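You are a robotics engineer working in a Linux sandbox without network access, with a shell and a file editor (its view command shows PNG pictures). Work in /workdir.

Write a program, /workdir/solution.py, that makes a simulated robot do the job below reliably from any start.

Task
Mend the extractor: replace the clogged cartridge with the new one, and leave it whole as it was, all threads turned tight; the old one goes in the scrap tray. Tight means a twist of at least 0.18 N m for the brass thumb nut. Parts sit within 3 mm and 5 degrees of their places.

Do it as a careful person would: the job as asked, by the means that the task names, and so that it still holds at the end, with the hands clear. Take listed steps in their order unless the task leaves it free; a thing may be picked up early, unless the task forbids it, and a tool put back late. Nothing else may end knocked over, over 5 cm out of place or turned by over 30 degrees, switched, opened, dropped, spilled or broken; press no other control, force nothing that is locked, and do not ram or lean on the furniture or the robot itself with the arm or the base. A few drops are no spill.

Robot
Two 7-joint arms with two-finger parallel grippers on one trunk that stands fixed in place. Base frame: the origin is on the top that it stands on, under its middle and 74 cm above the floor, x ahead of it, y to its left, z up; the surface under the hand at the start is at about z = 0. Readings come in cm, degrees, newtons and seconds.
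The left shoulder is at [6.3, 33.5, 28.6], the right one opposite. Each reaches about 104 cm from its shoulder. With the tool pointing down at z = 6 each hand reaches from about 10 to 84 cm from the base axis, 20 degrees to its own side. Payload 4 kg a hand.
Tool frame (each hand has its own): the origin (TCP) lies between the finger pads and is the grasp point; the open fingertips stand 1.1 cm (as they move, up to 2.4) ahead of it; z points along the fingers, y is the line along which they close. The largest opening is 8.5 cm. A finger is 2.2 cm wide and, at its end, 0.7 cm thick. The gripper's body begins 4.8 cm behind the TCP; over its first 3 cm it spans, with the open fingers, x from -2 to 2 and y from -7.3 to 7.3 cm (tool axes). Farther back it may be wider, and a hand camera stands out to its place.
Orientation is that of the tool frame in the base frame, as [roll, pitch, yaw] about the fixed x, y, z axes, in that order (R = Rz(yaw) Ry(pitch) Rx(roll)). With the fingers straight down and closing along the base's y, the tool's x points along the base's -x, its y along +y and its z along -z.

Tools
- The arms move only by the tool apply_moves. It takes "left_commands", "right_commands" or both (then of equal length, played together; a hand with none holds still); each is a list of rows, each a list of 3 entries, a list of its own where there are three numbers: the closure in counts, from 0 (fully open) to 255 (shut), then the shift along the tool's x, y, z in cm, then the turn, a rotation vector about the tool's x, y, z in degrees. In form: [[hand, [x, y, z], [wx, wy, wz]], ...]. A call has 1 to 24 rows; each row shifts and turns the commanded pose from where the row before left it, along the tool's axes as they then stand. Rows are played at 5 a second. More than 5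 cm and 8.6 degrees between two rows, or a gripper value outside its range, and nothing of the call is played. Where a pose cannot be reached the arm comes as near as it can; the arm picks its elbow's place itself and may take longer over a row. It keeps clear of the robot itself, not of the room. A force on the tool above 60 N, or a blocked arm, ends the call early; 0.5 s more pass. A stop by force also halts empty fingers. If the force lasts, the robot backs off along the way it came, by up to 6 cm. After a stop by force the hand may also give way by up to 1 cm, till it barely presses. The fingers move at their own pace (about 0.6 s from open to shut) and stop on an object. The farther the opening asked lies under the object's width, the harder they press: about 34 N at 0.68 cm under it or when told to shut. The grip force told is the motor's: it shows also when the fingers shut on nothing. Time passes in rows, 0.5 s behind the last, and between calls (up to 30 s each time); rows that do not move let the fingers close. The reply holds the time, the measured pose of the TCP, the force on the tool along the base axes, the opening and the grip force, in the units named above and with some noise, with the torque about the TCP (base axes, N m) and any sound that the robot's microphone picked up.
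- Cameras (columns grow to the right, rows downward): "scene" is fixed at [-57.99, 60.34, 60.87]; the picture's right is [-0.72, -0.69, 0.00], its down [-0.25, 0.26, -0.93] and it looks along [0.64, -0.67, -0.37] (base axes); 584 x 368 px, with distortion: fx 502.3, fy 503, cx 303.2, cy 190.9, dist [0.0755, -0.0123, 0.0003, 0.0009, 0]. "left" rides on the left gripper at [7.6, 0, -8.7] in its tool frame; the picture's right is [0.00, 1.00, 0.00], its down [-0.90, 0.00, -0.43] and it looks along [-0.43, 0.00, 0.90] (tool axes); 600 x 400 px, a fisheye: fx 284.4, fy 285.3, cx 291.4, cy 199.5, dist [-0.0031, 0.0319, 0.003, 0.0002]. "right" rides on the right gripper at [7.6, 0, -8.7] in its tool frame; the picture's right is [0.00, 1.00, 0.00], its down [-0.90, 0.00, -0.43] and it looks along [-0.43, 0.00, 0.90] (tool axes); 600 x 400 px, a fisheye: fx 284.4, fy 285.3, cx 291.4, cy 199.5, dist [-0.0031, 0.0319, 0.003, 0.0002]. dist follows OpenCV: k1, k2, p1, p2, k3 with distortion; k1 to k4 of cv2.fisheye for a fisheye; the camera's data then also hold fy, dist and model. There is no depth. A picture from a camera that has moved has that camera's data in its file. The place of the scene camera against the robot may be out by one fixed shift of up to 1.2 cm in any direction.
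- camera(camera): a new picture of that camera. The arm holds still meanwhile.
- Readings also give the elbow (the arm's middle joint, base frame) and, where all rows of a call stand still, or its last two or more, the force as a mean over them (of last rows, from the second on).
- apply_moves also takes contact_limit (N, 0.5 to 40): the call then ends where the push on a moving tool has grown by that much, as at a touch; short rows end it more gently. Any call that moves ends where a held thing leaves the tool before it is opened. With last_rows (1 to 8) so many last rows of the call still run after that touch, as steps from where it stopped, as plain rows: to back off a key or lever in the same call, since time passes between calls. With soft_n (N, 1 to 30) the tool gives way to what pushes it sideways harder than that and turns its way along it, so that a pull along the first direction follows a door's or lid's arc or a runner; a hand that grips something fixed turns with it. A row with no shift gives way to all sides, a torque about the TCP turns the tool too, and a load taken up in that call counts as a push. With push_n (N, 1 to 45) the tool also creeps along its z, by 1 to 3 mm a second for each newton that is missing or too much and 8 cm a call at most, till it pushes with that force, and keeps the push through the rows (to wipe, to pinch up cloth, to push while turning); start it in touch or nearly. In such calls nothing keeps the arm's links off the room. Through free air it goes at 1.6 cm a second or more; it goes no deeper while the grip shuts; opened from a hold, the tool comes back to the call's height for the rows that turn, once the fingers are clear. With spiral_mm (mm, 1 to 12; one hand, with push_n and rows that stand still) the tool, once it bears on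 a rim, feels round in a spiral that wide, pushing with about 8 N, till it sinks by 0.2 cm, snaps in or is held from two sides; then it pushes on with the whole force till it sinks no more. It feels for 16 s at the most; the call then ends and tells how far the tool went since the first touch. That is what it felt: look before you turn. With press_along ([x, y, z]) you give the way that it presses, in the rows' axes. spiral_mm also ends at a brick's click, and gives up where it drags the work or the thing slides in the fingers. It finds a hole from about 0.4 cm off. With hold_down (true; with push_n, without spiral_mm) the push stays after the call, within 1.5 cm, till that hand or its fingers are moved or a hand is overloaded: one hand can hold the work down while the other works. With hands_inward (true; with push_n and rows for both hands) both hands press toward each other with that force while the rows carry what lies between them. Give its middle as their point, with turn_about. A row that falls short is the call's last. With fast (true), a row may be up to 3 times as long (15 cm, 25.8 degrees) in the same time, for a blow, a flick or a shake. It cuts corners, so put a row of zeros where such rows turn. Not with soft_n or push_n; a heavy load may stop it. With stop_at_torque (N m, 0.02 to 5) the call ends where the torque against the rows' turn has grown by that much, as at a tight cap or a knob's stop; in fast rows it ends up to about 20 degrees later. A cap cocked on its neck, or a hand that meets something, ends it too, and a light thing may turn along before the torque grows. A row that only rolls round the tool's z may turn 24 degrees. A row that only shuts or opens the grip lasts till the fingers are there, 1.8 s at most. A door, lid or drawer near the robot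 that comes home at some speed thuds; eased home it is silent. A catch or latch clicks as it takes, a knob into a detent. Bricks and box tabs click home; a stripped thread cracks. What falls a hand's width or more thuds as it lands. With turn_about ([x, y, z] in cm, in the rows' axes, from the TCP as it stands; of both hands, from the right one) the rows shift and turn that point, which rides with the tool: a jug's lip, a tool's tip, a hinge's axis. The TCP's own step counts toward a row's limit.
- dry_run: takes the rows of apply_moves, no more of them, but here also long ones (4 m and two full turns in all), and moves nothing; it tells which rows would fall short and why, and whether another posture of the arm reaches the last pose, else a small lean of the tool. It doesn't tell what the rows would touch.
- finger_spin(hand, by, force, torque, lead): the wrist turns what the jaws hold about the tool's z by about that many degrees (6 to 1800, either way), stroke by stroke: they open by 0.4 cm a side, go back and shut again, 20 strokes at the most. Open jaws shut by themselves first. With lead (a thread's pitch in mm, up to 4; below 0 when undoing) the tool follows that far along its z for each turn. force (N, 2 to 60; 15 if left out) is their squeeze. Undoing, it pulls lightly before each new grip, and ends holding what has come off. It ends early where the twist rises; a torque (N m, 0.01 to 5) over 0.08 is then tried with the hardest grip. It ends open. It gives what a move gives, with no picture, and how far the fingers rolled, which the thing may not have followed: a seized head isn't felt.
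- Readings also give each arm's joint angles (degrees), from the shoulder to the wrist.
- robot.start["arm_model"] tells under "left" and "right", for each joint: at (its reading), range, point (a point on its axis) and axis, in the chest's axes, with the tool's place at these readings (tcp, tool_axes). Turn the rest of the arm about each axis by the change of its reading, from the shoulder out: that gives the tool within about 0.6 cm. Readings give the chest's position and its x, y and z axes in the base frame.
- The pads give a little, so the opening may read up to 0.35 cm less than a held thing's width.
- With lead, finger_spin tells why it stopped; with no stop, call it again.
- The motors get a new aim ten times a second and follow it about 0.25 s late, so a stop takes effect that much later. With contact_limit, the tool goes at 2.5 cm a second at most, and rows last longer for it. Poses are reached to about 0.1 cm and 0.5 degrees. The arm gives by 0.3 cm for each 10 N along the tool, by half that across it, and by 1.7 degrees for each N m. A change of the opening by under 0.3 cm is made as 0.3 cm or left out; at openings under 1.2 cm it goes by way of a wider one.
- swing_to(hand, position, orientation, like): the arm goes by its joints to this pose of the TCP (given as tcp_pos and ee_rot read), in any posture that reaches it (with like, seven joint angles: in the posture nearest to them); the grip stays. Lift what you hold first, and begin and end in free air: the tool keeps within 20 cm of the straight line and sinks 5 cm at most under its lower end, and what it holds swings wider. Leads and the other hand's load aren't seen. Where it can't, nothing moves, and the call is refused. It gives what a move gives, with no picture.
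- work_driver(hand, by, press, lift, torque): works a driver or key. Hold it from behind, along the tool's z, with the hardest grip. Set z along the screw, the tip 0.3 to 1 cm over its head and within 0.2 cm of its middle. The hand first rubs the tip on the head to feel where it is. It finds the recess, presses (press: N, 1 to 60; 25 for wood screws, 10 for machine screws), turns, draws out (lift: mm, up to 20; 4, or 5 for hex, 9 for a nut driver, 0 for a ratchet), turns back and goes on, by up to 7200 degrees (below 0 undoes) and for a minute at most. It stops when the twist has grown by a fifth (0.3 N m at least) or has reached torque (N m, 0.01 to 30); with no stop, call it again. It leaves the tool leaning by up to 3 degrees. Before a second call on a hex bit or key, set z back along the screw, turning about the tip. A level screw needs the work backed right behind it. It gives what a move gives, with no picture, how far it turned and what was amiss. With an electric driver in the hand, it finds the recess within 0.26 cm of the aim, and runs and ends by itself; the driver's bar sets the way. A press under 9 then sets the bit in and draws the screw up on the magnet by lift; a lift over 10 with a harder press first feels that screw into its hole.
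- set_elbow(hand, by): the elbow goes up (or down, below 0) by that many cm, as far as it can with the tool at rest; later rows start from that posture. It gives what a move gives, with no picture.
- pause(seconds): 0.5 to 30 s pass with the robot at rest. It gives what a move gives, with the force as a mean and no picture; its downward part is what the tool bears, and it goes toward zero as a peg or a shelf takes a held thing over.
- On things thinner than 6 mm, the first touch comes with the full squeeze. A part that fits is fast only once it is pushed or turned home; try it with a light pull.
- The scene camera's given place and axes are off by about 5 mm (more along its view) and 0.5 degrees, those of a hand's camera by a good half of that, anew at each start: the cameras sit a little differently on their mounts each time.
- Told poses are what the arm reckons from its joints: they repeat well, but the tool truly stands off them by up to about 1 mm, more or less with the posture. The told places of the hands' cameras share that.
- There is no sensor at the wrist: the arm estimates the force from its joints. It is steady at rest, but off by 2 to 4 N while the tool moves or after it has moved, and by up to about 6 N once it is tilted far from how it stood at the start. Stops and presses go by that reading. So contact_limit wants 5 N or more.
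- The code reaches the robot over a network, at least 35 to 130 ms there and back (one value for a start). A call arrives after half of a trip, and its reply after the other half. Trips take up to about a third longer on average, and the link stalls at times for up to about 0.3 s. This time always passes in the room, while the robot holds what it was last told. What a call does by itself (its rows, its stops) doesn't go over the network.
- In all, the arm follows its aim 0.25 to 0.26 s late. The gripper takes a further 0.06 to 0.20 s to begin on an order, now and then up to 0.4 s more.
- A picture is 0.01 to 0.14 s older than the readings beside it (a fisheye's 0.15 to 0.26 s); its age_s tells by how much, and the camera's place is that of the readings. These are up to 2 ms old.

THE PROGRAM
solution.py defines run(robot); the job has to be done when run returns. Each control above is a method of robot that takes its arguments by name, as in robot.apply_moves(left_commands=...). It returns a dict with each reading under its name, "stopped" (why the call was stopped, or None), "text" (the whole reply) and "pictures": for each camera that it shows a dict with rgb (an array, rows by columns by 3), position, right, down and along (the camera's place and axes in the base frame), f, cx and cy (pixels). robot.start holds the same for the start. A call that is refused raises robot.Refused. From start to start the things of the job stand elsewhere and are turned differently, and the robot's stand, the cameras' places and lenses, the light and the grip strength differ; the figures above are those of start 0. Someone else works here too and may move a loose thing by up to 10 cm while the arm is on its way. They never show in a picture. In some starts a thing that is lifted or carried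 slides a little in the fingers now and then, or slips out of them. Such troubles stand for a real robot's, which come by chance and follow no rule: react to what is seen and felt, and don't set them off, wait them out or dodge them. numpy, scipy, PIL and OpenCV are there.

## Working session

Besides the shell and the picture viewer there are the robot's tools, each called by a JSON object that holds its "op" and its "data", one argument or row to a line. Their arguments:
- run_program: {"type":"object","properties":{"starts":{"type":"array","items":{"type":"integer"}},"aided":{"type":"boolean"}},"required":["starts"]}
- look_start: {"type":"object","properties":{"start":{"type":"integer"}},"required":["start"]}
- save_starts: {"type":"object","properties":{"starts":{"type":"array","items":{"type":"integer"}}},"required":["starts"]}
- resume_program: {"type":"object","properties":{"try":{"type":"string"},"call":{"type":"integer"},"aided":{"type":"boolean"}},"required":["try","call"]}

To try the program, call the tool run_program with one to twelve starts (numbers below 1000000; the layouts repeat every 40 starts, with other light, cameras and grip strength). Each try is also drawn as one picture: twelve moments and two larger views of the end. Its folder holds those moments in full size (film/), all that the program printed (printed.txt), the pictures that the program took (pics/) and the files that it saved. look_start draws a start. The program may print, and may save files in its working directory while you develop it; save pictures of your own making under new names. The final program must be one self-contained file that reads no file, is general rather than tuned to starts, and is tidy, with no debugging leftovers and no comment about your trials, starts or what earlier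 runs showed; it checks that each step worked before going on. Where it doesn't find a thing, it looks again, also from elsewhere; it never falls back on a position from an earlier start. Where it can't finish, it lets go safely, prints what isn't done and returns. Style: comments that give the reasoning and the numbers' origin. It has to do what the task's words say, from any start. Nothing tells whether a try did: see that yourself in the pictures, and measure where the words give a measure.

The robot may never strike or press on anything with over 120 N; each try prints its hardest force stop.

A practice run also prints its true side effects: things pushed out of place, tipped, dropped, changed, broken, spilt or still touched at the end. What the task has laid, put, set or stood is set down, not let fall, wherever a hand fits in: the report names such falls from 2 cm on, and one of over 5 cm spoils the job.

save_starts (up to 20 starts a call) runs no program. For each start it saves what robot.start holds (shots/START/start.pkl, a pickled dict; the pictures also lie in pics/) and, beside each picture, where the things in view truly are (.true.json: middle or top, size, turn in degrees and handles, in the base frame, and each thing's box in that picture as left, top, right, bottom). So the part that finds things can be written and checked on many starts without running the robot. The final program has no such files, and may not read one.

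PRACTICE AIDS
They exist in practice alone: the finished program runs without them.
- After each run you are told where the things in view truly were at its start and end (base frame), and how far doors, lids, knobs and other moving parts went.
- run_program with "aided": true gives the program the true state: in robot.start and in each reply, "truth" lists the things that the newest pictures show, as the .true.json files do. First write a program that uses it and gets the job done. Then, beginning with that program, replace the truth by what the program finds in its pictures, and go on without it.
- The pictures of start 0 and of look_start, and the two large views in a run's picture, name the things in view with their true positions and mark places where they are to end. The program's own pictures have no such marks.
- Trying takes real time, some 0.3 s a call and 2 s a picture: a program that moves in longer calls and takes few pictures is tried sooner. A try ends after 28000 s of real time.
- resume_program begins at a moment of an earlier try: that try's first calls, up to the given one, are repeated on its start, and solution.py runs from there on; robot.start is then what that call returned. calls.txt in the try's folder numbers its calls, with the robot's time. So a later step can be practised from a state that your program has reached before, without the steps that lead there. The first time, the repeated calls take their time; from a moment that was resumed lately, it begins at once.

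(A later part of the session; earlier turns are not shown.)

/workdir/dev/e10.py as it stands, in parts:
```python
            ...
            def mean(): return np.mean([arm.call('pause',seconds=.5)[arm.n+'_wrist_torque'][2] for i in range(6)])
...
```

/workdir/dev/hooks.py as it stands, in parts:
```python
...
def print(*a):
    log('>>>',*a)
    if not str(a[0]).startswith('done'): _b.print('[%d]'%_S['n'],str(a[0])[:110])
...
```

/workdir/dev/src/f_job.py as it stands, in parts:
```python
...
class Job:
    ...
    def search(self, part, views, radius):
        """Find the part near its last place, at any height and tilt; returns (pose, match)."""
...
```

```bash
cd /workdir; f=runs/018_start17/log.txt; grep -m1 -o "stopped in row 2.*" $f; grep -m1 "^  557 " $f | cut -c150-500;  awk '$1==589{f=1} f' $f | awk '/# insert/{f=1} f' | awk '/# screw_on/{exit} 1' | grep -v "fit \|climb" | tail -14 | cut -c1-150 | sed 's/ apply / /; s/el[0-9]* q7.*$//'; awk '/# screw_on/{f=1} f' $f | grep -v "fit \|climb" | sed -n '1,10p;104,150p' | cut -c1-150 | sed 's/ apply / /; s/el[0-9]* q7.*$//';  grep "= twist" $f | cut -c11-16 | tr '\n' ' '
```

```text
stopped in row 2 (right hand): the force on the tool changed by as much as was asked; the commanded pose now lies on the row's line, as far along as t"]
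n row 2 (right hand): the force on the tool changed by as much as was asked; the commanded pose now lies on the row's line, as far along as t"]
  634 r n1 c255  t900 [ 30.1  -34.26  10.63  -2.8    0.1   -0.2 ] F [-1.5, 0.8, 3.7] Mz 0.04 w 2.65 39.1 
  635 r n12 c255 ['contact_limit'] t903 [ 30.09 -34.22   9.6   -2.8    0.1   -0.2 ] F [-0.5, 1.7, 4.4] Mz 0.21 w 2.6 38.7 
  636 r n2 c255 ['contact_limit'] t904 [ 30.09 -34.22   9.6   -2.8    0.1   -0.1 ] F [-0.6, 1.2, 4.7] Mz 0.21 w 2.6 38.6 
  637 r n2 c255  t905 [ 30.08 -34.21   9.96  -2.8    0.2   -0.2 ] F [0.0, 0.4, 2.2] Mz 0.1 w 2.6 38.3 
  638 r n4 c255  t906 [ 30.16 -34.25  11.19  -2.8    0.1   -0.2 ] F [-0.5, 1.3, 1.2] Mz 0.0 w 2.6 38.2 
  639 r n1 c255  t907 [ 30.14 -34.25  11.16  -2.8    0.1   -0.2 ] F [-0.6, 1.5, 1.3] Mz 0.0 w 2.6 38.5 
  640 LOOK right
   = load first nut G [ -0.08  -0.1   -2.79 -41.3   -0.14  -0.01] P [ 30.05 -34.35   8.37 -44.1   -0.2   -0.23] TRUE [30.0, -34.2, 9.1] y-102.0 t0 ERR
  641 r n1 c255  t908 [ 30.08 -34.21  10.77  -3.3    0.4    0.2 ] F [-1.3, 1.3, 2.3] Mz 0.05 w 2.6 38.4 
  642 r n1 c255  t909 [ 30.13 -34.22  10.65  -3.3   -0.2    0.1 ] F [-3.4, 2.3, 2.2] Mz 0.01 w 2.6 38.5 
  643 r n12 c255 ['contact_limit'] t912 [ 30.08 -34.22   9.62  -3.3   -0.2    0.1 ] F [-2.5, 1.3, 7.3] Mz 0.05 w 2.6 38.0 
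  644 r n2 c255 ['contact_limit'] t913 [ 30.13 -34.23   9.53  -3.3   -0.3    0.1 ] F [-1.6, 2.0, 1.6] Mz 0.16 w 2.48 38.2 
  645 r n2 c255  t914 [ 30.13 -34.22   9.53  -3.3   -0.3    0.  ] F [0.4, 2.3, -11.8] Mz 0.16 w 2.48 39.0 
  646 r n1 c255  t915 [ 30.13 -34.22   9.53  -3.3   -0.2    0.  ] F [-1.8, 2.5, 0.5] Mz 0.14 w 2.48 38.7 
# screw_on first nut
  647 r n1 c150  t916 [ 30.14 -34.23   9.53  -2.8   -0.2    0.  ] F [-1.0, 0.6, 0.8] Mz 0.07 w 3.47 0.1 
  648 r n6 c150  t918 [ 30.03 -34.31   9.66  42.3   -0.2    0.1 ] F [-0.2, -0.5, 0.7] Mz 0.15 w 3.47 0.0 
  649 r n1 c186  t919 [ 29.96 -34.28   9.61  42.3   -0.1    0.3 ] F [-2.2, 1.2, 1.7] Mz -0.01 w 2.48 6.4 
  650 r n12 c186  t923 [ 29.96 -34.2    9.62 -48.3    0.2   -0.1 ] F [-0.1, 1.2, 2.3] Mz 0.06 w 2.44 5.6 
  651 r n1 c150  t924 [ 29.95 -34.18   9.7  -48.3    0.2   -0.1 ] F [-0.4, 1.4, 1.8] Mz 0.12 w 3.52 0.1 
  652 r n12 c150  t928 [ 29.97 -34.23   9.66  41.9    0.3   -0.2 ] F [-0.6, 1.5, 0.9] Mz 0.11 w 3.52 0.1 
  653 r n1 c186  t928 [ 29.96 -34.21   9.66  41.8    0.3   -0.2 ] F [-0.8, 2.4, 1.5] Mz 0.14 w 2.44 4.3 
  654 r n12 c186  t931 [ 29.97 -34.21   9.63 -47.9    0.4    0.2 ] F [-0.6, 2.1, 0.4] Mz 0.04 w 2.44 4.2 
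  655 r n1 c150  t932 [ 29.97 -34.21   9.63 -47.9    0.4    0.2 ] F [-0.3, 2.0, 0.4] Mz 0.04 w 3.52 0.0 
  749 r n1 c186  t1120 [ 29.99 -34.19   9.03  42.    -0.1    0.2 ] F [-0.6, 0.0, 2.9] Mz -0.06 w 2.48 7.3 
  750 r n12 c186  t1123 [ 29.97 -34.25   8.99 -48.1   -0.1    0.4 ] F [-0.4, 0.6, 1.7] Mz -0.14 w 2.53 8.8 
# tighten first nut 0
  751 r n1 c150  t1124 [ 29.98 -34.24   8.99 -48.1    0.    -0.1 ] F [0.0, 1.0, 2.1] Mz 0.04 w 3.47 0.1 
  752 r n8 c150  t1126 [ 30.   -34.24   9.02  12.1   -0.2   -0.2 ] F [-0.1, 1.3, 0.4] Mz 0.07 w 3.47 0.1 
  753 r n1 c150  t1126 [ 29.99 -34.22   9.02  12.    -0.2   -0.2 ] F [-0.1, 1.3, 0.4] Mz 0.07 w 3.47 0.1 
  754 r n1 c150  t1127 [ 29.98 -34.16   9.02   5.3   -0.1    0.1 ] F [-0.4, 3.2, 0.9] Mz 0.09 w 3.47 0.0 
  755 r pause n0 c150  t1128 [ 29.99 -34.16   9.03   5.3   -0.1    0.1 ] F [-0.3, 3.1, 0.9] Mz 0.09 w 3.47 0.1 
  756 r pause n0 c150  t1129 [ 29.99 -34.16   9.03   5.3   -0.1    0.1 ] F [-0.4, 3.0, 0.9] Mz 0.08 w 3.47 0.0 
  757 r pause n0 c150  t1130 [ 29.99 -34.16   9.03   5.3   -0.1    0.1 ] F [-0.4, 3.0, 1.0] Mz 0.1 w 3.47 0.1 
  758 r pause n0 c150  t1132 [ 29.99 -34.16   9.03   5.3   -0.1    0.1 ] F [-0.4, 3.2, 0.9] Mz 0.09 w 3.47 0.0 
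  759 r n1 c255  t1133 [ 29.98 -34.23   9.06   5.2    0.     0.2 ] F [-0.4, 1.0, 1.6] Mz 0.01 w 2.6 38.9 
  760 r n1 c255  t1134 [ 30.01 -34.22   9.05   3.4   -0.2    0.  ] F [0.6, 0.5, 3.6] Mz 0.02 w 2.6 38.7 
  761 r pause n0 c255  t1134 [ 30.01 -34.22   9.05   3.3   -0.2    0.  ] F [0.4, 0.7, 4.2] Mz 0.0 w 2.6 38.8 
  762 r pause n0 c255  t1136 [ 30.01 -34.22   9.05   3.3   -0.2    0.1 ] F [0.8, 0.5, 1.8] Mz 0.0 w 2.6 38.7 
  763 r pause n0 c255  t1137 [ 30.01 -34.22   9.05   3.3   -0.2    0.1 ] F [0.6, -0.2, 4.1] Mz -0.05 w 2.6 38.7 
  764 r pause n0 c255  t1138 [ 30.01 -34.22   9.05   3.3   -0.2    0.1 ] F [0.9, 0.0, 1.9] Mz -0.04 w 2.6 38.6 
  765 r n1 c255  t1138 [ 30.02 -34.23   9.05   0.9   -0.1    0.2 ] F [-0.7, -0.8, 1.7] Mz -0.1 w 2.55 38.9 
  766 r pause n0 c255  t1140 [ 30.02 -34.23   9.05   0.9   -0.1    0.2 ] F [-0.9, -0.5, 1.5] Mz -0.12 w 2.55 39.1 
  767 r pause n0 c255  t1140 [ 30.02 -34.23   9.05   0.9   -0.1    0.2 ] F [-0.7, -0.5, 1.5] Mz -0.16 w 2.55 39.0 
  768 r pause n0 c255  t1142 [ 30.02 -34.23   9.05   0.9   -0.1    0.2 ] F [-0.7, -0.5, 1.5] Mz -0.12 w 2.55 38.6 
  769 r pause n0 c255  t1143 [ 30.02 -34.23   9.05   0.9   -0.1    0.2 ] F [-0.6, -0.5, 1.5] Mz -0.11 w 2.55 39.1 
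  770 r n1 c255  t1143 [ 30.02 -34.22   9.05  -1.    -0.2    0.  ] F [-0.1, 0.1, 2.6] Mz 0.08 w 2.53 38.7 
  771 r pause n0 c255  t1144 [ 30.01 -34.22   9.05  -1.1   -0.2    0.1 ] F [0.1, 0.0, 2.2] Mz 0.06 w 2.53 38.9 
  772 r pause n0 c255  t1146 [ 30.   -34.22   9.05  -1.    -0.2    0.  ] F [-0.1, 0.1, 1.9] Mz 0.1 w 2.48 39.2 
  773 r pause n0 c255  t1147 [ 30.01 -34.22   9.05  -1.    -0.2    0.  ] F [0.1, -0.4, 1.9] Mz 0.12 w 2.48 38.4 
  774 r pause n0 c255  t1148 [ 30.01 -34.22   9.05  -0.9   -0.2    0.1 ] F [-0.1, -0.2, 2.2] Mz 0.14 w 2.48 38.8 
  775 r n1 c255  t1148 [ 30.03 -34.23   9.05  -2.7    0.     0.1 ] F [-0.6, 0.5, 2.1] Mz 0.18 w 2.48 38.5 
  776 r pause n0 c255  t1150 [ 30.03 -34.23   9.05  -2.8    0.     0.1 ] F [-0.6, 0.7, 2.1] Mz 0.13 w 2.48 38.5 
  777 r pause n0 c255  t1150 [ 30.03 -34.23   9.05  -2.8    0.     0.1 ] F [-0.3, 0.5, 2.2] Mz 0.11 w 2.48 38.2 
  778 r pause n0 c255  t1152 [ 30.03 -34.23   9.05  -2.9    0.     0.1 ] F [-0.4, 0.6, 2.1] Mz 0.07 w 2.48 38.6 
  779 r pause n0 c255  t1153 [ 30.03 -34.23   9.05  -2.9    0.     0.1 ] F [-0.3, 0.7, 2.1] Mz 0.09 w 2.48 38.5 
  780 r n1 c255  t1153 [ 30.03 -34.23   9.05  -4.7   -0.1    0.1 ] F [0.5, -0.4, 2.1] Mz 0.25 w 2.48 38.5 
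  781 r pause n0 c255  t1154 [ 30.02 -34.23   9.05  -4.9   -0.1    0.1 ] F [0.3, -0.6, 2.4] Mz 0.18 w 2.44 38.4 
  782 r pause n0 c255  t1156 [ 30.02 -34.23   9.05  -4.9   -0.1    0.1 ] F [0.5, -0.2, 2.7] Mz 0.13 w 2.44 38.8 
  783 r pause n0 c255  t1157 [ 30.02 -34.23   9.05  -4.9   -0.1    0.1 ] F [0.3, -0.5, 3.3] Mz 0.16 w 2.44 39.2 
  784 r pause n0 c255  t1158 [ 30.02 -34.23   9.05  -4.9   -0.1    0.1 ] F [0.4, -0.3, 2.1] Mz 0.11 w 2.44 38.6 
  785 r n1 c255  t1158 [ 30.02 -34.23   9.05  -6.4   -0.1    0.1 ] F [0.7, -0.6, 2.6] Mz 0.21 w 2.44 38.8 
  786 r pause n0 c255  t1159 [ 30.02 -34.23   9.05  -6.6   -0.2    0.1 ] F [0.5, -0.9, 2.0] Mz 0.01 w 2.44 39.2 
  787 r pause n0 c255  t1160 [ 30.02 -34.23   9.05  -6.6   -0.2    0.1 ] F [0.4, -0.5, 2.5] Mz 0.12 w 2.44 39.3 
  788 r pause n0 c255  t1162 [ 30.02 -34.23   9.05  -6.7   -0.2    0.1 ] F [0.5, -0.2, 2.1] Mz 0.07 w 2.44 38.8 
  789 r pause n0 c255  t1163 [ 30.02 -34.23   9.05  -6.7   -0.2    0.1 ] F [0.7, -0.2, 2.3] Mz 0.07 w 2.44 39.3 
  790 r n1 c255  t1163 [ 30.02 -34.23   9.05  -8.4   -0.2   -0.  ] F [0.3, -1.3, 2.6] Mz 0.18 w 2.44 39.2 
  791 r pause n0 c255  t1164 [ 30.02 -34.23   9.05  -8.6   -0.2    0.  ] F [0.0, -0.8, 2.7] Mz 0.07 w 2.44 38.9 
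  792 r pause n0 c255  t1166 [ 30.02 -34.23   9.05  -8.7   -0.3    0.  ] F [0.2, -0.3, 2.1] Mz 0.16 w 2.44 38.6 
  793 r pause n0 c255  t1166 [ 30.02 -34.23   9.05  -8.7   -0.3    0.  ] F [-0.1, -1.2, 2.5] Mz -0.03 w 2.44 38.7 
  794 r pause n0 c255  t1168 [ 30.02 -34.23   9.05  -8.7   -0.3    0.  ] F [0.0, -0.7, 2.3] Mz 0.01 w 2.44 38.5 
 0.055  0.114  0.057  0.032  -0.10  0.087  0.182  0.175  0.035  0.019  0.032  0.092  0.079  0.087  -0.02  0.014  0.107  0.25  0.362 
```

```bash
cd /workdir; cat > dev/tw.py <<'EOF'
import re,sys,numpy as np
rows=[];cur=None
for l in open(sys.argv[1]):
    if l.startswith('# tighten'): cur=[]; continue
    if cur is None: continue
    if '= twist' in l:
        print(' '.join('%s%+.2f/%.2f'%('o' if c<160 else '',np.mean(m),w) for c,m,w in cur if m),l.split()[-1][:5]); cur=None; continue
    m=re.search(r' (apply|pause) n\d+ c(\d+) .* Mz (\S+) w (\S+)',l)
    if not m: continue
    if m[1]=='apply': cur.append([int(m[2]),[],0])
    else: cur[-1][1].append(float(m[3])); cur[-1][2]=float(m[4])
EOF
python3 dev/tw.py runs/018_start17/log.txt;  f=runs/018_start17/log.txt; awk '/# screw_on/{f=1} f' $f | grep " c186 " | awk '{for(i=1;i<=NF;i++) if($i=="w") printf "%s/%s ",$(i+1),$(i+2)} END{print ""}' | cut -c1-900
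```

```text
o+0.09/3.47 -0.02/2.60 -0.13/2.55 +0.11/2.48 +0.10/2.48 +0.14/2.44 +0.07/2.44 +0.05/2.44 +0.17/2.44 o+0.11/3.47 0.055
o+0.13/3.52 +0.04/2.60 +0.15/2.60 -0.00/2.55 -0.05/2.53 +0.08/2.48 +0.10/2.44 +0.24/2.44 +0.03/2.44 o+0.00/3.47 0.114
o+0.02/3.52 +0.10/2.65 +0.01/2.60 -0.07/2.55 +0.05/2.55 -0.15/2.48 +0.03/2.48 +0.08/2.44 +0.17/2.44 o+0.11/3.47 0.057
o+0.19/3.52 -0.01/2.65 -0.02/2.60 -0.06/2.60 +0.02/2.55 -0.07/2.48 +0.22/2.48 +0.18/2.44 +0.13/2.44 o+0.11/3.47 0.032
o+0.28/3.52 +0.16/2.65 +0.08/2.60 -0.03/2.55 -0.17/2.53 -0.06/2.48 +0.17/2.48 +0.12/2.44 +0.16/2.44 o+0.13/3.47 -0.10
o+0.13/3.52 +0.04/2.65 +0.10/2.60 +0.13/2.55 -0.10/2.55 +0.08/2.48 +0.24/2.48 +0.08/2.44 +0.20/2.44 o+0.15/3.47 0.087
o+0.04/3.52 +0.22/2.65 -0.01/2.60 +0.19/2.60 -0.00/2.55 -0.03/2.48 -0.00/2.48 +0.17/2.44 +0.09/2.44 o+0.02/3.47 0.182
o-0.00/3.52 +0.16/2.65 +0.08/2.60 +0.05/2.60 -0.03/2.55 +0.00/2.53 +0.27/2.48 +0.22/2.44 +0.12/2.44 o+0.09/3.47 0.175
o+0.06/3.52 +0.18/2.65 +0.14/2.60 +0.05/2.55 +0.15/2.55 -0.09/2.48 -0.03/2.44 +0.10/2.44 +0.25/2.44 o+0.21/3.47 0.035
o+0.15/3.52 -0.00/2.65 +0.08/2.60 +0.06/2.60 +0.06/2.55 +0.06/2.48 +0.17/2.48 +0.17/2.44 +0.08/2.44 o+0.08/3.47 0.019
o+0.07/3.52 +0.07/2.60 +0.02/2.60 +0.02/2.55 -0.06/2.53 -0.08/2.48 +0.08/2.44 +0.18/2.44 +0.20/2.44 o+0.17/3.47 0.032
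o-0.02/3.52 -0.04/2.65 +0.05/2.60 +0.07/2.60 +0.04/2.55 +0.10/2.48 +0.13/2.48 +0.14/2.44 +0.10/2.44 o+0.05/3.47 0.092
o+0.08/3.52 +0.05/2.65 +0.18/2.60 +0.02/2.55 -0.10/2.55 -0.03/2.48 +0.22/2.48 +0.24/2.44 +0.13/2.44 o+0.16/3.47 0.079
o+0.10/3.52 +0.09/2.65 +0.21/2.60 +0.03/2.60 -0.03/2.55 +0.04/2.48 +0.12/2.48 +0.10/2.44 +0.18/2.44 o+0.13/3.47 0.087
o+0.21/3.52 -0.08/2.65 +0.17/2.60 +0.05/2.55 -0.04/2.53 +0.03/2.48 +0.18/2.44 +0.15/2.44 +0.15/2.44 o+0.07/3.47 -0.02
o+0.09/3.56 +0.10/2.65 +0.07/2.65 +0.04/2.65 -0.01/2.65 +0.04/2.65 -0.03/2.65 -0.04/2.60 +0.02/2.60 o+0.03/3.47 0.014
o-0.07/3.47 +0.04/2.65 -0.13/2.65 -0.08/2.65 -0.00/2.65 +0.01/2.65 -0.05/2.65 +0.04/2.65 -0.03/2.65 o-0.12/3.56 0.107
o-0.02/3.47 +0.24/2.55 +0.22/2.55 +0.19/2.55 +0.15/2.55 +0.16/2.60 +0.22/2.60 +0.24/2.60 +0.25/2.60 o-0.00/3.52 0.25
o+0.10/3.52 +0.21/2.44 +0.30/2.48 +0.40/2.48 +0.42/2.48 +0.45/2.53 +0.46/2.53 +0.40/2.53 +0.30/2.55 o+0.05/3.56 0.362
2.48/6.4 2.44/5.6 2.44/4.3 2.44/4.2 2.44/3.8 2.48/4.1 2.44/3.9 2.44/3.8 2.44/3.5 2.44/3.7 2.44/3.7 2.44/4.4 2.44/3.9 2.44/3.9 2.44/3.2 2.44/3.5 2.44/3.4 2.44/3.8 2.44/3.5 2.44/3.9 2.44/3.8 2.44/4.0 2.44/4.0 2.44/3.6 2.44/3.6 2.44/3.6 2.44/3.3 2.44/3.6 2.44/3.6 2.44/3.6 2.44/3.9 2.44/4.4 2.44/3.5 2.48/3.5 2.44/3.7 2.44/3.7 2.44/3.6 2.44/4.0 2.44/3.9 2.44/5.1 2.44/3.7 2.44/3.3 2.44/3.3 2.48/3.0 2.44/3.9 2.48/4.1 2.48/3.4 2.53/5.9 2.53/7.0 2.48/6.2 2.48/7.3 2.53/8.8 2.55/9.3 2.55/10.0 2.55/9.4 2.55/9.8 2.55/9.9 2.55/9.7 2.55/9.6 2.55/9.9 2.55/9.2 2.55/9.5 2.55/10.2 2.55/10.6 2.55/9.5 2.55/10.2 2.55/9.9 2.55/9.8 2.55/9.7 2.55/10.0 2.55/8.9 2.55/9.7 2.55/9.9 2.55/9.9 2.55/9.7 2.55/9.7 2.55/9.7 2.55/10.0 2.55/9.7 2.55/10.2 2.44/5.9 2.44/5.9 2.44/3.6 2.44/4.3 2.44/3.4 2.44/4.0 2.44/3.8 2.48/3.4 2.44/3.3 2.44/4.5 2.44/4.3 2.48/4.0 2.44/3.3 2.48/4.0 2.44/3.8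 2.48/3.6 2.44/3.7 2.48/3.2 2.44/3.5 2.
```

```bash
cd /workdir; c(){ cut -c1-${1:-170} | sed 's/ apply / /'; }; awk '$1==538{f=1} f' runs/018_start4/log.txt | head -12 | c; echo; awk '/# bring prefilter/{f=1} f' runs/018_start25/log.txt | grep -v "fit \|climb" | sed -n '1,3p;26,42p' | c 330; echo; awk '$1==28{f=1} f' runs/018_start7/log.txt | grep -v "climb" | sed -n '1,32p' | c 300
```

```text
  538 LOOK left
    fit NUT track [ 15.42   3.39   0.   -68.9    0.     0.  ] share 0.83 moved [-0.01  0.01  0.    0.    0.    0.  ] 
    climb NUT track [ 15.78   3.33   0.   -68.9    0.     0.  ] score 0.70
    fit NUT track [ 15.45   3.38   0.   -68.9    0.     0.  ] share 0.88 moved [-0.34  0.04  0.    0.    0.    0.  ] 
    fit NUT track [ 15.42   3.39   0.   -68.9    0.     0.  ] share 0.85 moved [-0.36  0.05  0.    0.    0.    0.  ] 
   = confirm first nut [ 15.45   3.38   0.   -68.9    0.     0.  ] True TRUE [15.4, 3.4, 0.8] y-139.0 t0 ERR [ 0.05 -0.02 -0.05]
   = locate first nut [ 15.45   3.38   0.   -68.9    0.     0.  ] None TRUE [15.4, 3.4, 0.8] y-139.0 t0 ERR [ 0.05 -0.02 -0.05]
   = grasp left [-72.3   0. ]
# pick_up first nut -72.30941774334194 0
  539 l n1 c130  t788 [ 15.5    3.34  15.94 -72.6   -0.1   -0.2 ] F [-0.8, 0.7, 0.2] Mz 0.02 w 4.26 0.1 el69 q7 -8 
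  540 l n6 c130  t790 [ 15.47   3.4    7.73 -72.6    0.2    0.2 ] F [-0.5, 0.4, 0.0] Mz 0.06 w 4.26 0.0 el66 q7 -18 
  541 l n1 c130  t790 [ 15.48   3.39   7.77 -72.6    0.1    0.2 ] F [-0.5, 0.4, 0.1] Mz 0.05 w 4.26 0.0 el67 q7 -18 

# bring prefilter on the table
   = grasp left [-73.2   0. ]
# locate prefilter
  398 LOOK left
   = load prefilter G [ -0.02  -0.    -3.19 -16.85   0.06  -0.08] P [ 24.97 -29.94   6.68 -90.15   0.09   0.01] TRUE [25.0, -30.0, 7.7] y-90.0 t0 ERR [-0.03  0.06  0.08]
# put_aside prefilter on the table
  399 l n15 c255  t652 [ 16.53 -24.95   9.87 -93.3    0.     0.1 ] F [-2.4, 0.1, 0.2] Mz -0.11 w 1.96 32.7 el55 q7 -1 ['left hand out of reach, approached as far as the arm can: row 8 (row 8: the arm would meet the other arm; short by 1.4 cm and 3.0 degrees)']
>>> the left arm fell short of a pose
# let_go
  400 l n7 c255 ['contact_limit'] t653 [ 16.57 -24.96   9.96 -93.3    0.     0.1 ] F [-2.9, 0.1, 0.1] Mz -0.14 w 1.96 33.6 el55 q7 -1 ['left hand out of reach, approached as far as the arm can: row 2 (row 2: the arm would meet the other arm; short by 0.4 cm and 0.0 degrees)']
>>> the left arm fell short of a pose
  401 l n13 c255 ['contact_limit'] t655 [ 16.56 -25.02   8.89 -93.3    0.1    0.1 ] F [-3.8, 0.1, 0.8] Mz 0.03 w 1.96 32.5 el54 q7 -2 ["stopped in row 7 (left hand): the force on the tool changed by as much as was asked; the commanded pose now lies on the row's line, as far along as th"]
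  402 l n1 c130  t656 [ 16.59 -24.96   8.85 -93.3    0.1    0.1 ] F [-3.4, -0.4, 0.6] Mz 0.0 w 4.2 0.0 el54 q7 -2 
  403 l n6 c130  t657 [ 16.55 -25.02   9.99 -93.3    0.1    0.1 ] F [-2.0, -1.3, 0.3] Mz -0.2 w 4.2 0.0 el55 q7 -1 ['left hand out of reach, approached as far as the arm can: row 2 (row 2: the arm would meet the other arm; short by 0.6 cm and 0.0 degrees)']
>>> the left arm fell short of a pose
   = grasp left [-79.7   0. ]
# locate prefilter
  404 l n4 c130  t658 [ 16.56 -25.02   9.96 -93.3    0.1    0.1 ] F [-1.9, -1.3, 0.7] Mz -0.21 w 4.2 0.1 el55 q7 -1 ['left hand out of reach, approached as far as the arm can: row 1 (row 1: the arm would meet the other arm; short by 3.2 cm and 0.0 degrees)']
>>> the left arm fell short of a pose
# let_go

  28 r n1 c130  t41 [ 36.02 -32.96  34.92  -0.1   -0.3   -0.1 ] F [0.3, 1.6, 0.5] Mz -0.16 w 4.16 0.0 el71 q7 -1 
  29 r n22 c130  t46 [10.25 14.68 25.9  84.9   0.    0.2 ] F [0.3, -0.2, 0.8] Mz -0.03 w 4.16 0.0 el66 q7 -9 
  30 r n1 c130  t47 [10.54 14.67 25.72 84.8  -0.1   0.2 ] F [-0.9, 1.4, 1.5] Mz -0.06 w 4.16 0.1 el66 q7 -8 
  31 r n1 c130  t48 [10.52 14.66 25.73 84.8  -0.1   0.2 ] F [-0.6, 1.3, 1.5] Mz -0.06 w 4.16 0.1 el66 q7 -8 
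  32 LOOK right
  33 r n8 c130  t50 [  7.49  15.    22.64 143.2    0.2   -0.1 ] F [-1.4, 2.6, 0.5] Mz -0.08 w 4.16 0.1 el65 q7 38 
  34 r n4 c130  t51 [  7.47  14.98  17.77 143.     0.2   -0.1 ] F [-1.3, 0.7, 2.7] Mz -0.07 w 4.16 0.1 el63 q7 36 
  35 r n1 c130  t52 [  7.45  15.01  17.77 143.     0.2   -0.2 ] F [-1.6, 0.7, 2.5] Mz -0.08 w 4.16 0.1 el63 q7 36 
  36 LOOK right
  37 r n8 c130  t54 [10.23 11.75 15.69 84.6   0.1   0.5 ] F [-2.2, 1.1, 2.7] Mz -0.1 w 4.16 0.1 el65 q7 -10 
  38 r n1 c130  t55 [10.24 11.74 15.71 84.6  -0.2   0.1 ] F [-1.6, 1.1, 2.4] Mz -0.08 w 4.16 0.1 el65 q7 -11 
  39 r n1 c130  t56 [10.24 11.75 15.71 84.6  -0.2   0.1 ] F [-1.5, 1.1, 2.7] Mz -0.09 w 4.16 0.1 el65 q7 -11 
  40 LOOK right
  41 r n8 c130  t58 [13.38 14.44 17.63 26.    0.   -0.2 ] F [-0.4, -1.0, 1.0] Mz -0.09 w 4.16 0.0 el65 q7 -57 
  42 r n1 c130  t59 [13.47 14.47 17.77 26.2  -0.1  -0.1 ] F [-0.9, -1.6, 1.6] Mz -0.06 w 4.16 0.0 el65 q7 -57 
  43 r n1 c130  t60 [13.46 14.46 17.75 26.2  -0.1  -0.1 ] F [-1.2, -1.4, 1.7] Mz -0.07 w 4.16 0.1 el65 q7 -57 
  44 LOOK right
    fit WHOLE_EXTRACTOR work_with [ 9.92 15.1   0.   90.15  0.    0.  ] share 0.98 moved [-0.56  0.38  0.    0.2   0.    0.  ] mount [-0.03  0.15 -0.71  0.02  0.31 -0.1 ]
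# locate first nut
  45 r n8 c130  t62 [10.64 22.19 21.27 73.6   0.   -0.3 ] F [0.1, 0.4, 1.4] Mz -0.03 w 4.16 0.1 el62 q7 -19 ['right hand out of reach, approached as far as the arm can: row 7 (row 7: the arm would meet the other arm; short by 1.0 cm and 5.0 degrees)']
>>> the right arm fell short of a pose
# let_go
  46 r n1 c130  t63 [10.66 22.2  21.31 73.5  -0.1  -0.3 ] F [-0.1, 0.4, 1.6] Mz -0.02 w 4.16 0.1 el62 q7 -19 
   = grasp right [86.1  0. ]
# locate first nut
  47 r n2 c130  t64 [10.66 22.2  21.31 73.5  -0.1  -0.3 ] F [0.0, 0.4, 1.5] Mz -0.03 w 4.16 0.1 el62 q7 -19 ['right hand out of reach, approached as far as the arm can: row 1 (row 1: the arm would meet the other arm; short by 1.2 cm and 6.0 degrees)']
>>> the right arm fell short of a pose
# let_go
  48 r n1 c130  t65 [10.66 22.2  21.31 73.5  -0.1  -0.3 ] F [-0.1, 0.3, 1.4] Mz -0.05 w 4.16 0.1 el62 q7 -19 
   = grasp right [86.1  0. ]
# locate first nut
  49 r n2 c130  t66 [10.66 22.2  21.31 73.5  -0.1  -0.3 ] F [-0.1, 0.5, 1.4] Mz -0.02 w 4.16 0.0 el62 q7 -19 ['right hand out of reach, approached as far as the arm can: row 1 (row 1: the arm would meet the other arm; short by 1.2 cm and 6.0 degrees)']
```

View /workdir/runs/018_start7/film.png

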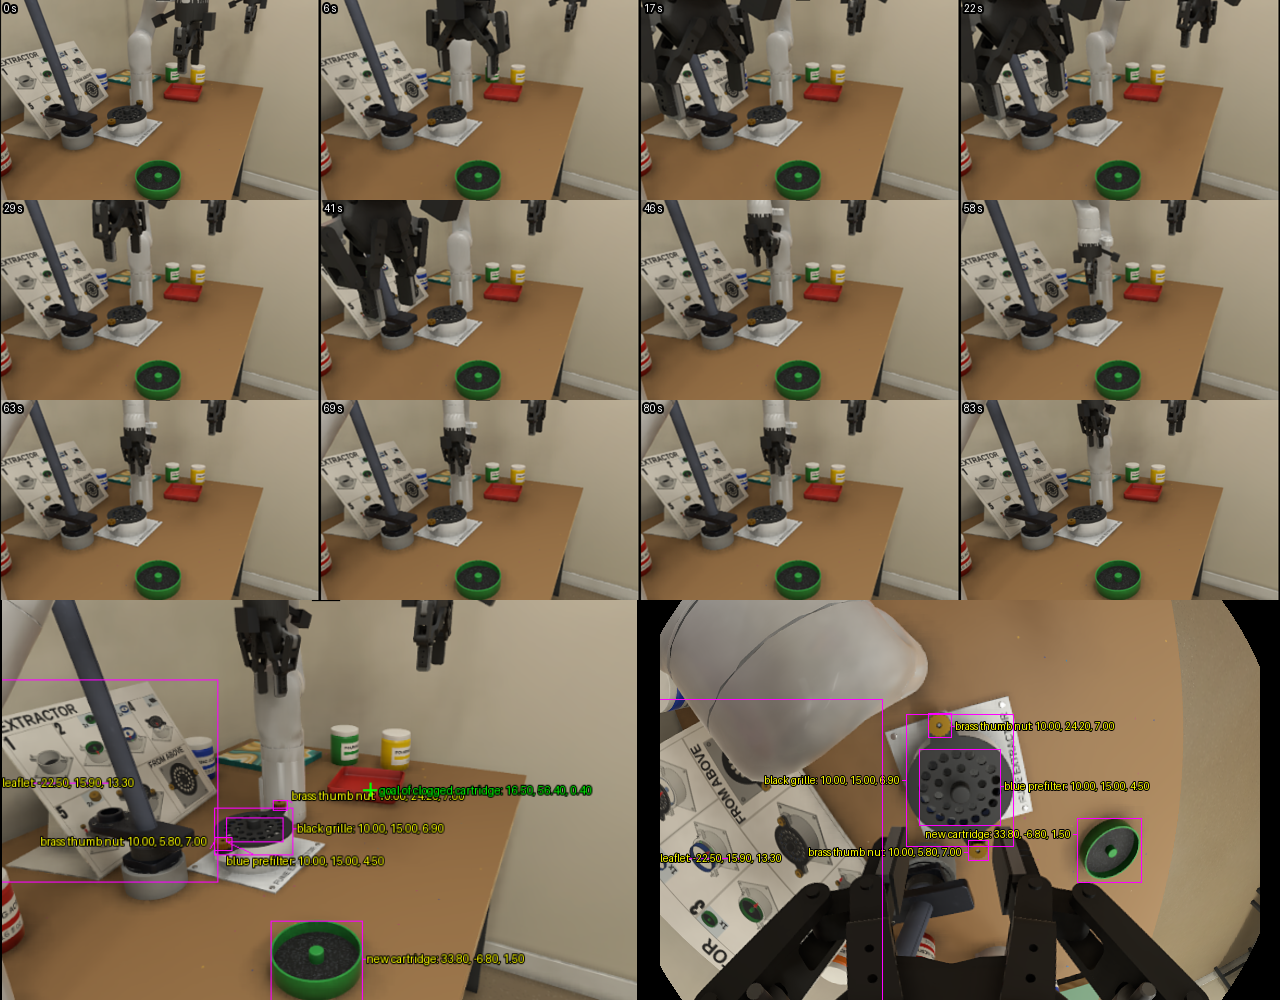

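```bash
cd /workdir && ls dev dev/src runs | head -80 && wc -l dev/src/* && cat dev/src/a_*.py dev/src/b_*.py
```

```text
dev:
build.sh
c1.py
c2.py
e1.py
e10.py
e2.py
e3.py
e4.py
e5.py
e6.py
e7.py
e8.py
e9.py
ed.py
geo.py
hooks.py
kin.py
layouts.py
lib0.py
lib1.py
m1.png
m2.png
mont.py
r1.py
src
t1.py
t2.py
t3.py
t4.py
tw.py
vt.py

dev/src:
a_geometry.py
b_shapes.py
c_vision.py
d_hand.py
e_table.py
f_job.py

runs:
002_start1
004_start0
005_start0
006_start0
007_start0
008_start0
009_start0
010_start0
011_start17
012_start12
012_start25
012_start3
012_start7
013_start12
013_start17
013_start25
013_start26
013_start4
014_start17
014_start25
014_start26
014_start4
015_start17
015_start4
016_start17
016_start4
017_start17
017_start4
018_start17
018_start25
018_start4
018_start7
   91 dev/src/a_geometry.py
  144 dev/src/b_shapes.py
  274 dev/src/c_vision.py
  214 dev/src/d_hand.py
   66 dev/src/e_table.py
  660 dev/src/f_job.py
 1449 total
"""Replace the clogged cartridge of the fume extractor.

The job: undo the two thumb nuts, lift off the grille and the prefilter, put the old
cartridge in the scrap tray, put the new one in, and build everything up again.

Things are found in the hands' pictures: a colour template gives the rough pose and a
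fit of the outline the exact one. Every part is looked at before it is gripped, while it
is held and after it has been set down, and what went amiss is done again from there.

Units are cm, degrees, newtons and N m. A pose is a 4 x 4 matrix. A part's frame has its
origin in the middle of its foot and z up its axis. A hand's frame is the tool frame
turned over, so that z is up when the fingers point down; its x points to the camera.
"""
import itertools

import cv2
import numpy as np
from scipy import ndimage
from scipy.spatial.transform import Rotation


class Mishap(Exception):
    """A step went wrong in a way that a fresh look and another go may put right."""


class GiveUp(Exception):
    """The job can't be finished."""


# ---------------------------------------------------------------------------- geometry

def wrap(angle):
    return (angle + 180) % 360 - 180


def ramp(x, zero, one):
    """A soft threshold: 0 at `zero`, 1 at `one`."""
    return np.clip((x - zero) / (one - zero), 0, 1)


def pose(place=(0, 0, 0), yaw=0.0, lean=0.0, side=0.0):
    """One pose, or a stack of them if the arguments are stacks."""
    turn = np.stack(np.broadcast_arrays(yaw, lean, side), axis=-1)
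    matrix = np.zeros(np.broadcast_shapes(np.shape(place), turn.shape)[:-1] + (4, 4))
    matrix[..., :3, :3] = Rotation.from_euler('ZYX', turn, degrees=True).as_matrix()
    matrix[..., :3, 3] = place
    matrix[..., 3, 3] = 1
    return matrix


def angles(matrix):
    """The yaw, lean and side of pose()."""
    return Rotation.from_matrix(matrix[..., :3, :3]).as_euler('ZYX', degrees=True).T


def tilt(matrix):
    return np.degrees(np.arccos(np.clip(matrix[2, 2], -1, 1)))


def lifted(matrix, height):
    return pose((0, 0, height)) @ matrix


def apart(a, b):
    """The distance between two poses as seen from above."""
    return np.linalg.norm(a[:2, 3] - b[:2, 3])


def placed(matrices, points):
    """Points of a frame in the base frame, for one pose or a stack of poses."""
    return points @ np.swapaxes(matrices[..., :3, :3], -1, -2) + matrices[..., None, :3, 3]


def nudges(steps):
    """The poses for one or many steps of three shifts and a rotation vector."""
    matrices = pose(steps[..., :3])
    matrices[..., :3, :3] = Rotation.from_rotvec(steps[..., 3:], degrees=True).as_matrix()
    return matrices


def ring(radius, z, count=12, x=0.0, y=0.0):
    turn = (np.arange(count) + 0.5) * 2 * np.pi / count
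    return np.c_[x + radius * np.cos(turn), y + radius * np.sin(turn), np.full(count, z)]


def mirrored(*points):
    """The points with their mirror images in x and in y."""
    return np.unique([(i * x, j * y, z) for x, y, z in points
                      for i in (1, -1) for j in (1, -1)], axis=0).astype(float)


# ------------------------------------------------------------------------------ shapes
# All sizes are measured on the extractor itself. Its frame stands on the table under the
# middle of the housing, with x along the line of the studs.

STUD_X = 9.2            # the studs' distance from the middle
STUD_TOP = 7.4
THREAD_TOP = 6.85       # a nut slides down the plain tip until its foot is here
PITCH = 0.1
HOUSING_RADIUS = 7.2
HOUSING_TOP = 5.7
PLATE_TOP = 0.4
TRAY_FLOOR = 0.4

COLOURS = ('table', 'black', 'white', 'green', 'blue', 'red', 'brass', 'olive')


class Wall:
    """An upright face between two heights: points on its outline and their normals,
    which point away from the side that has more of the `contrast`."""

    def __init__(self, points, normals, low, high, contrast):
        self.points, self.normals = np.asarray(points, float), np.asarray(normals, float)
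        self.low, self.high, self.contrast = low, high, contrast


def round_wall(radius, low, high, contrast, count, x=0.0, inward=False, keep=None):
    points, normals = ring(radius, 0, count, x), ring(-1 if inward else 1, 0, count)
    chosen = keep(points) if keep else slice(None)
    return Wall(points[chosen], normals[chosen], low, high, contrast)


def flat_wall(start, end, low, high, contrast, count):
    """Seen from above, the solid lies to the left of the way from start to end."""
    along = np.subtract(end, start)
    points = start + np.outer((np.arange(count) + 1) / (count + 1), along)
    normal = np.r_[along[1], -along[0], 0] / np.linalg.norm(along)
    return Wall(np.c_[points, np.zeros(count)], np.tile(normal, (count, 1)), low, high, contrast)


def box_walls(corners, low, high, contrast, count):
    return [flat_wall(a, b, low, high, contrast, count)
            for a, b in zip(corners, corners[1:] + corners[:1])]


def grille_walls(foot):
    low, high = foot, foot + 0.5
    walls = [round_wall(7.2, low, high, 'black', 90, keep=lambda p: abs(p[:, 1]) > 2.3)]
    for end in (1, -1):
        root, tip = np.array([7.0, 1.85]) * end, np.array([9.5, 1.26]) * end
        walls += [round_wall(1.3, low, high, 'black', 24, x=end * STUD_X,
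                             keep=lambda p: abs(p[:, 0]) > 9.5),
                  flat_wall(tip, root, low, high, 'black', 7),
                  flat_wall(root * (1, -1), tip * (1, -1), low, high, 'black', 7)]
    return walls


class Shape:
    """How a thing looks and how much room it takes.

    patches: (points, colour, weight); a weight below 0 says that the colour is not there.
    solids:  upright cylinders (x, y, radius, top) that contain the thing.
    period:  the turn about z after which it looks the same; 0 for a round thing.
    hold, width: how high over its foot the pads take it, and how thick it is there.
    """

    def __init__(self, patches, walls, solids, period=0, hold=None, width=None):
        self.points = np.vstack([points for points, _, _ in patches])
        self.colours = np.concatenate([[COLOURS.index(colour)] * len(points)
                                       for points, colour, _ in patches])
        weights = np.concatenate([[weight / len(points)] * len(points)
                                  for points, _, weight in patches])
        self.weights = weights / np.abs(weights).sum()
        self.walls, self.solids, self.period = walls, solids, period
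        self.hold, self.width = hold, width
        self.radius = max(np.hypot(x, y) + radius for x, y, radius, _ in solids)
        self.hull = np.vstack([ring(share * radius, z, 16, x, y) for x, y, radius, top in solids
                               for share, z in ((0.5, 0), (1, 0), (1, top))])


def dish(colour, filling, bed, top):
    """A round dish, 12 across with a wall of 0.3, and a knob of 1.8 in the middle of its bed."""
    patches = [(np.vstack([ring(r, bed) for r in (2.6, 4.2)]), filling, 1),
               (ring(0.5, top, 6), colour, 1),
               (ring(5.85, top, 24), colour, 1),
               (ring(4.2, bed), colour, -0.5),
               (ring(8.2, top), colour, -0.5)]
    walls = [round_wall(6.0, 0, top, colour, 72),
             round_wall(5.7, bed + 0.05, top, colour, 72, inward=True),
             round_wall(0.9, bed, top - 0.2, colour, 16)]
    # The fingertips reach 0.6 past the point that they hold and stay 0.35 over the bed.
    return Shape(patches, walls, [(0, 0, 6.0, top)], hold=bed + 0.95, width=2.0)


NEW_CARTRIDGE = dish('green', 'black', bed=1.2, top=3.0)
PREFILTER = dish('blue', 'white', bed=0.5, top=2.2)
# The old cartridge's frame has the table's brown, so its bed has to give it away.
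OLD_CARTRIDGE = Shape(
    [(np.vstack([ring(r, 1.2, 16) for r in (2.4, 3.5, 4.5)]), 'olive', 2),
     (ring(0.5, 3.0, 6), 'olive', -1), (ring(6.0, 3.0, 24), 'olive', -1)],
    [round_wall(5.7, 1.25, 3.0, 'brown', 72, inward=True), round_wall(0.9, 1.2, 2.8, 'brown', 16)],
    NEW_CARTRIDGE.solids, hold=NEW_CARTRIDGE.hold, width=2.0)
GRILLE = Shape(
    [(np.vstack([ring(6.4, 0.5, 20), ring(0.6, 2.3, 4)]), 'black', 2),
     (mirrored((7.8, 0.9, 0.5), (8.5, 0.7, 0.5), (10.0, 0, 0.5)), 'black', 1.5),
     (mirrored((1.5, 8.0, 0.5), (4.3, 6.9, 0.5), (6.6, 4.8, 0.5), (8.4, 2.7, 0.5),
               (10.0, 2.0, 0.5), (11.3, 0, 0.5)), 'black', -2)],
    grille_walls(0), [(0, 0, 7.2, 0.5), (0, 0, 1.3, 2.3), (8.7, 0, 1.8, 0.5), (-8.7, 0, 1.8, 0.5)],
    period=180, hold=1.45, width=2.6)
# A knurled head, 1 high and 2.6 across, on a narrow collar of 0.5.
NUT = Shape(
    [(ring(0.6, 1.5, 8), 'brass', 1), (ring(1.05, 1.5), 'brass', 1.5),
     (ring(2.0, 1.2, 16), 'brass', -2.2), (ring(0.05, 1.5, 2), 'brass', -0.3)],
    [round_wall(1.31, 0.5, 1.5, 'brass', 32), round_wall(0.3, 1.5, 1.5, 'light', 16, inward=True)],
    [(0, 0, 1.35, 1.5)], hold=1.0, width=2.55)
# A nut that stands on its rim, with its axis along x.
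NUT_ON_RIM = Shape(
    [(mirrored((0.45, 0, 2.6), (0.45, 0.6, 2.4), (0.45, 1.1, 1.6), (0, 0, 2.7)), 'brass', 1),
     (mirrored((1.4, 0, 1.35), (1.3, 0.7, 1.35), (1.1, 1.4, 1.35), (0, 2.0, 1.35)), 'brass', -1)],
    [], [(0, 0, 1.5, 2.7)], period=180)
TRAY = Shape(
    [(mirrored((7.3, 0, 1), (7.3, 3.8, 1), (7.3, 7.3, 1), (3.8, 7.3, 1), (0, 7.3, 1)), 'red', 2),
     (mirrored((10.8, 0, 1.5), (10.8, 5, 1.5), (5, 10.8, 1.5), (0, 10.8, 1.5)), 'red', -1)],
    box_walls([(8.5, -8.5), (8.5, 8.5), (-8.5, 8.5), (-8.5, -8.5)], 0, 3.0, 'red', 14),
    [(0, 0, 9.0, 3.0)] + [(x, y, 3.5, 3.0) for x, y, _ in mirrored((5.7, 5.7, 0))], period=90)

# The base plate is longer on the side that bears the lettering.
PLATE_WALLS = box_walls([(9.5, -10.0), (9.5, 8.5), (-9.5, 8.5), (-9.5, -10.0)],
                        0, PLATE_TOP, 'white', 26)
PLATE_PATCHES = [
    (np.array([(x, y, PLATE_TOP) for x in (-8, -4, 0, 4, 8) for y in (-9.4, 7.6)]), 'white', 1),
    (np.array([(x, y, PLATE_TOP) for x in (-8, -4, 0, 4, 8) for y in (-11, 9.3)]), 'table', 1)]
PLATE_SOLIDS = [(0, -0.7, 10.0, PLATE_TOP)] + [
    (x, y - 0.7, 4.0, PLATE_TOP) for x, y, _ in mirrored((6.5, 6.3, 0))]
HOUSING_SOLIDS = [(0, 0, HOUSING_RADIUS, HOUSING_TOP)] + [
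    solid for end in (1, -1)
    for solid in ((8.8 * end, 0, 1.8, HOUSING_TOP), (STUD_X * end, 0, 0.3, STUD_TOP))]
HOUSING = Shape(PLATE_PATCHES, [], HOUSING_SOLIDS)
OPEN_EXTRACTOR = Shape(PLATE_PATCHES, PLATE_WALLS, HOUSING_SOLIDS + PLATE_SOLIDS, period=360)
WHOLE_EXTRACTOR = Shape(
    PLATE_PATCHES + [(ring(6.4, 6.2, 20), 'black', 2), (ring(9.0, 6.2), 'black', -1),
                     (mirrored((8.5, 0.6, 7.7), (9.9, 0.6, 7.7)), 'brass', 1.5)],
    PLATE_WALLS + grille_walls(HOUSING_TOP)[:1], OPEN_EXTRACTOR.solids, period=360)
```

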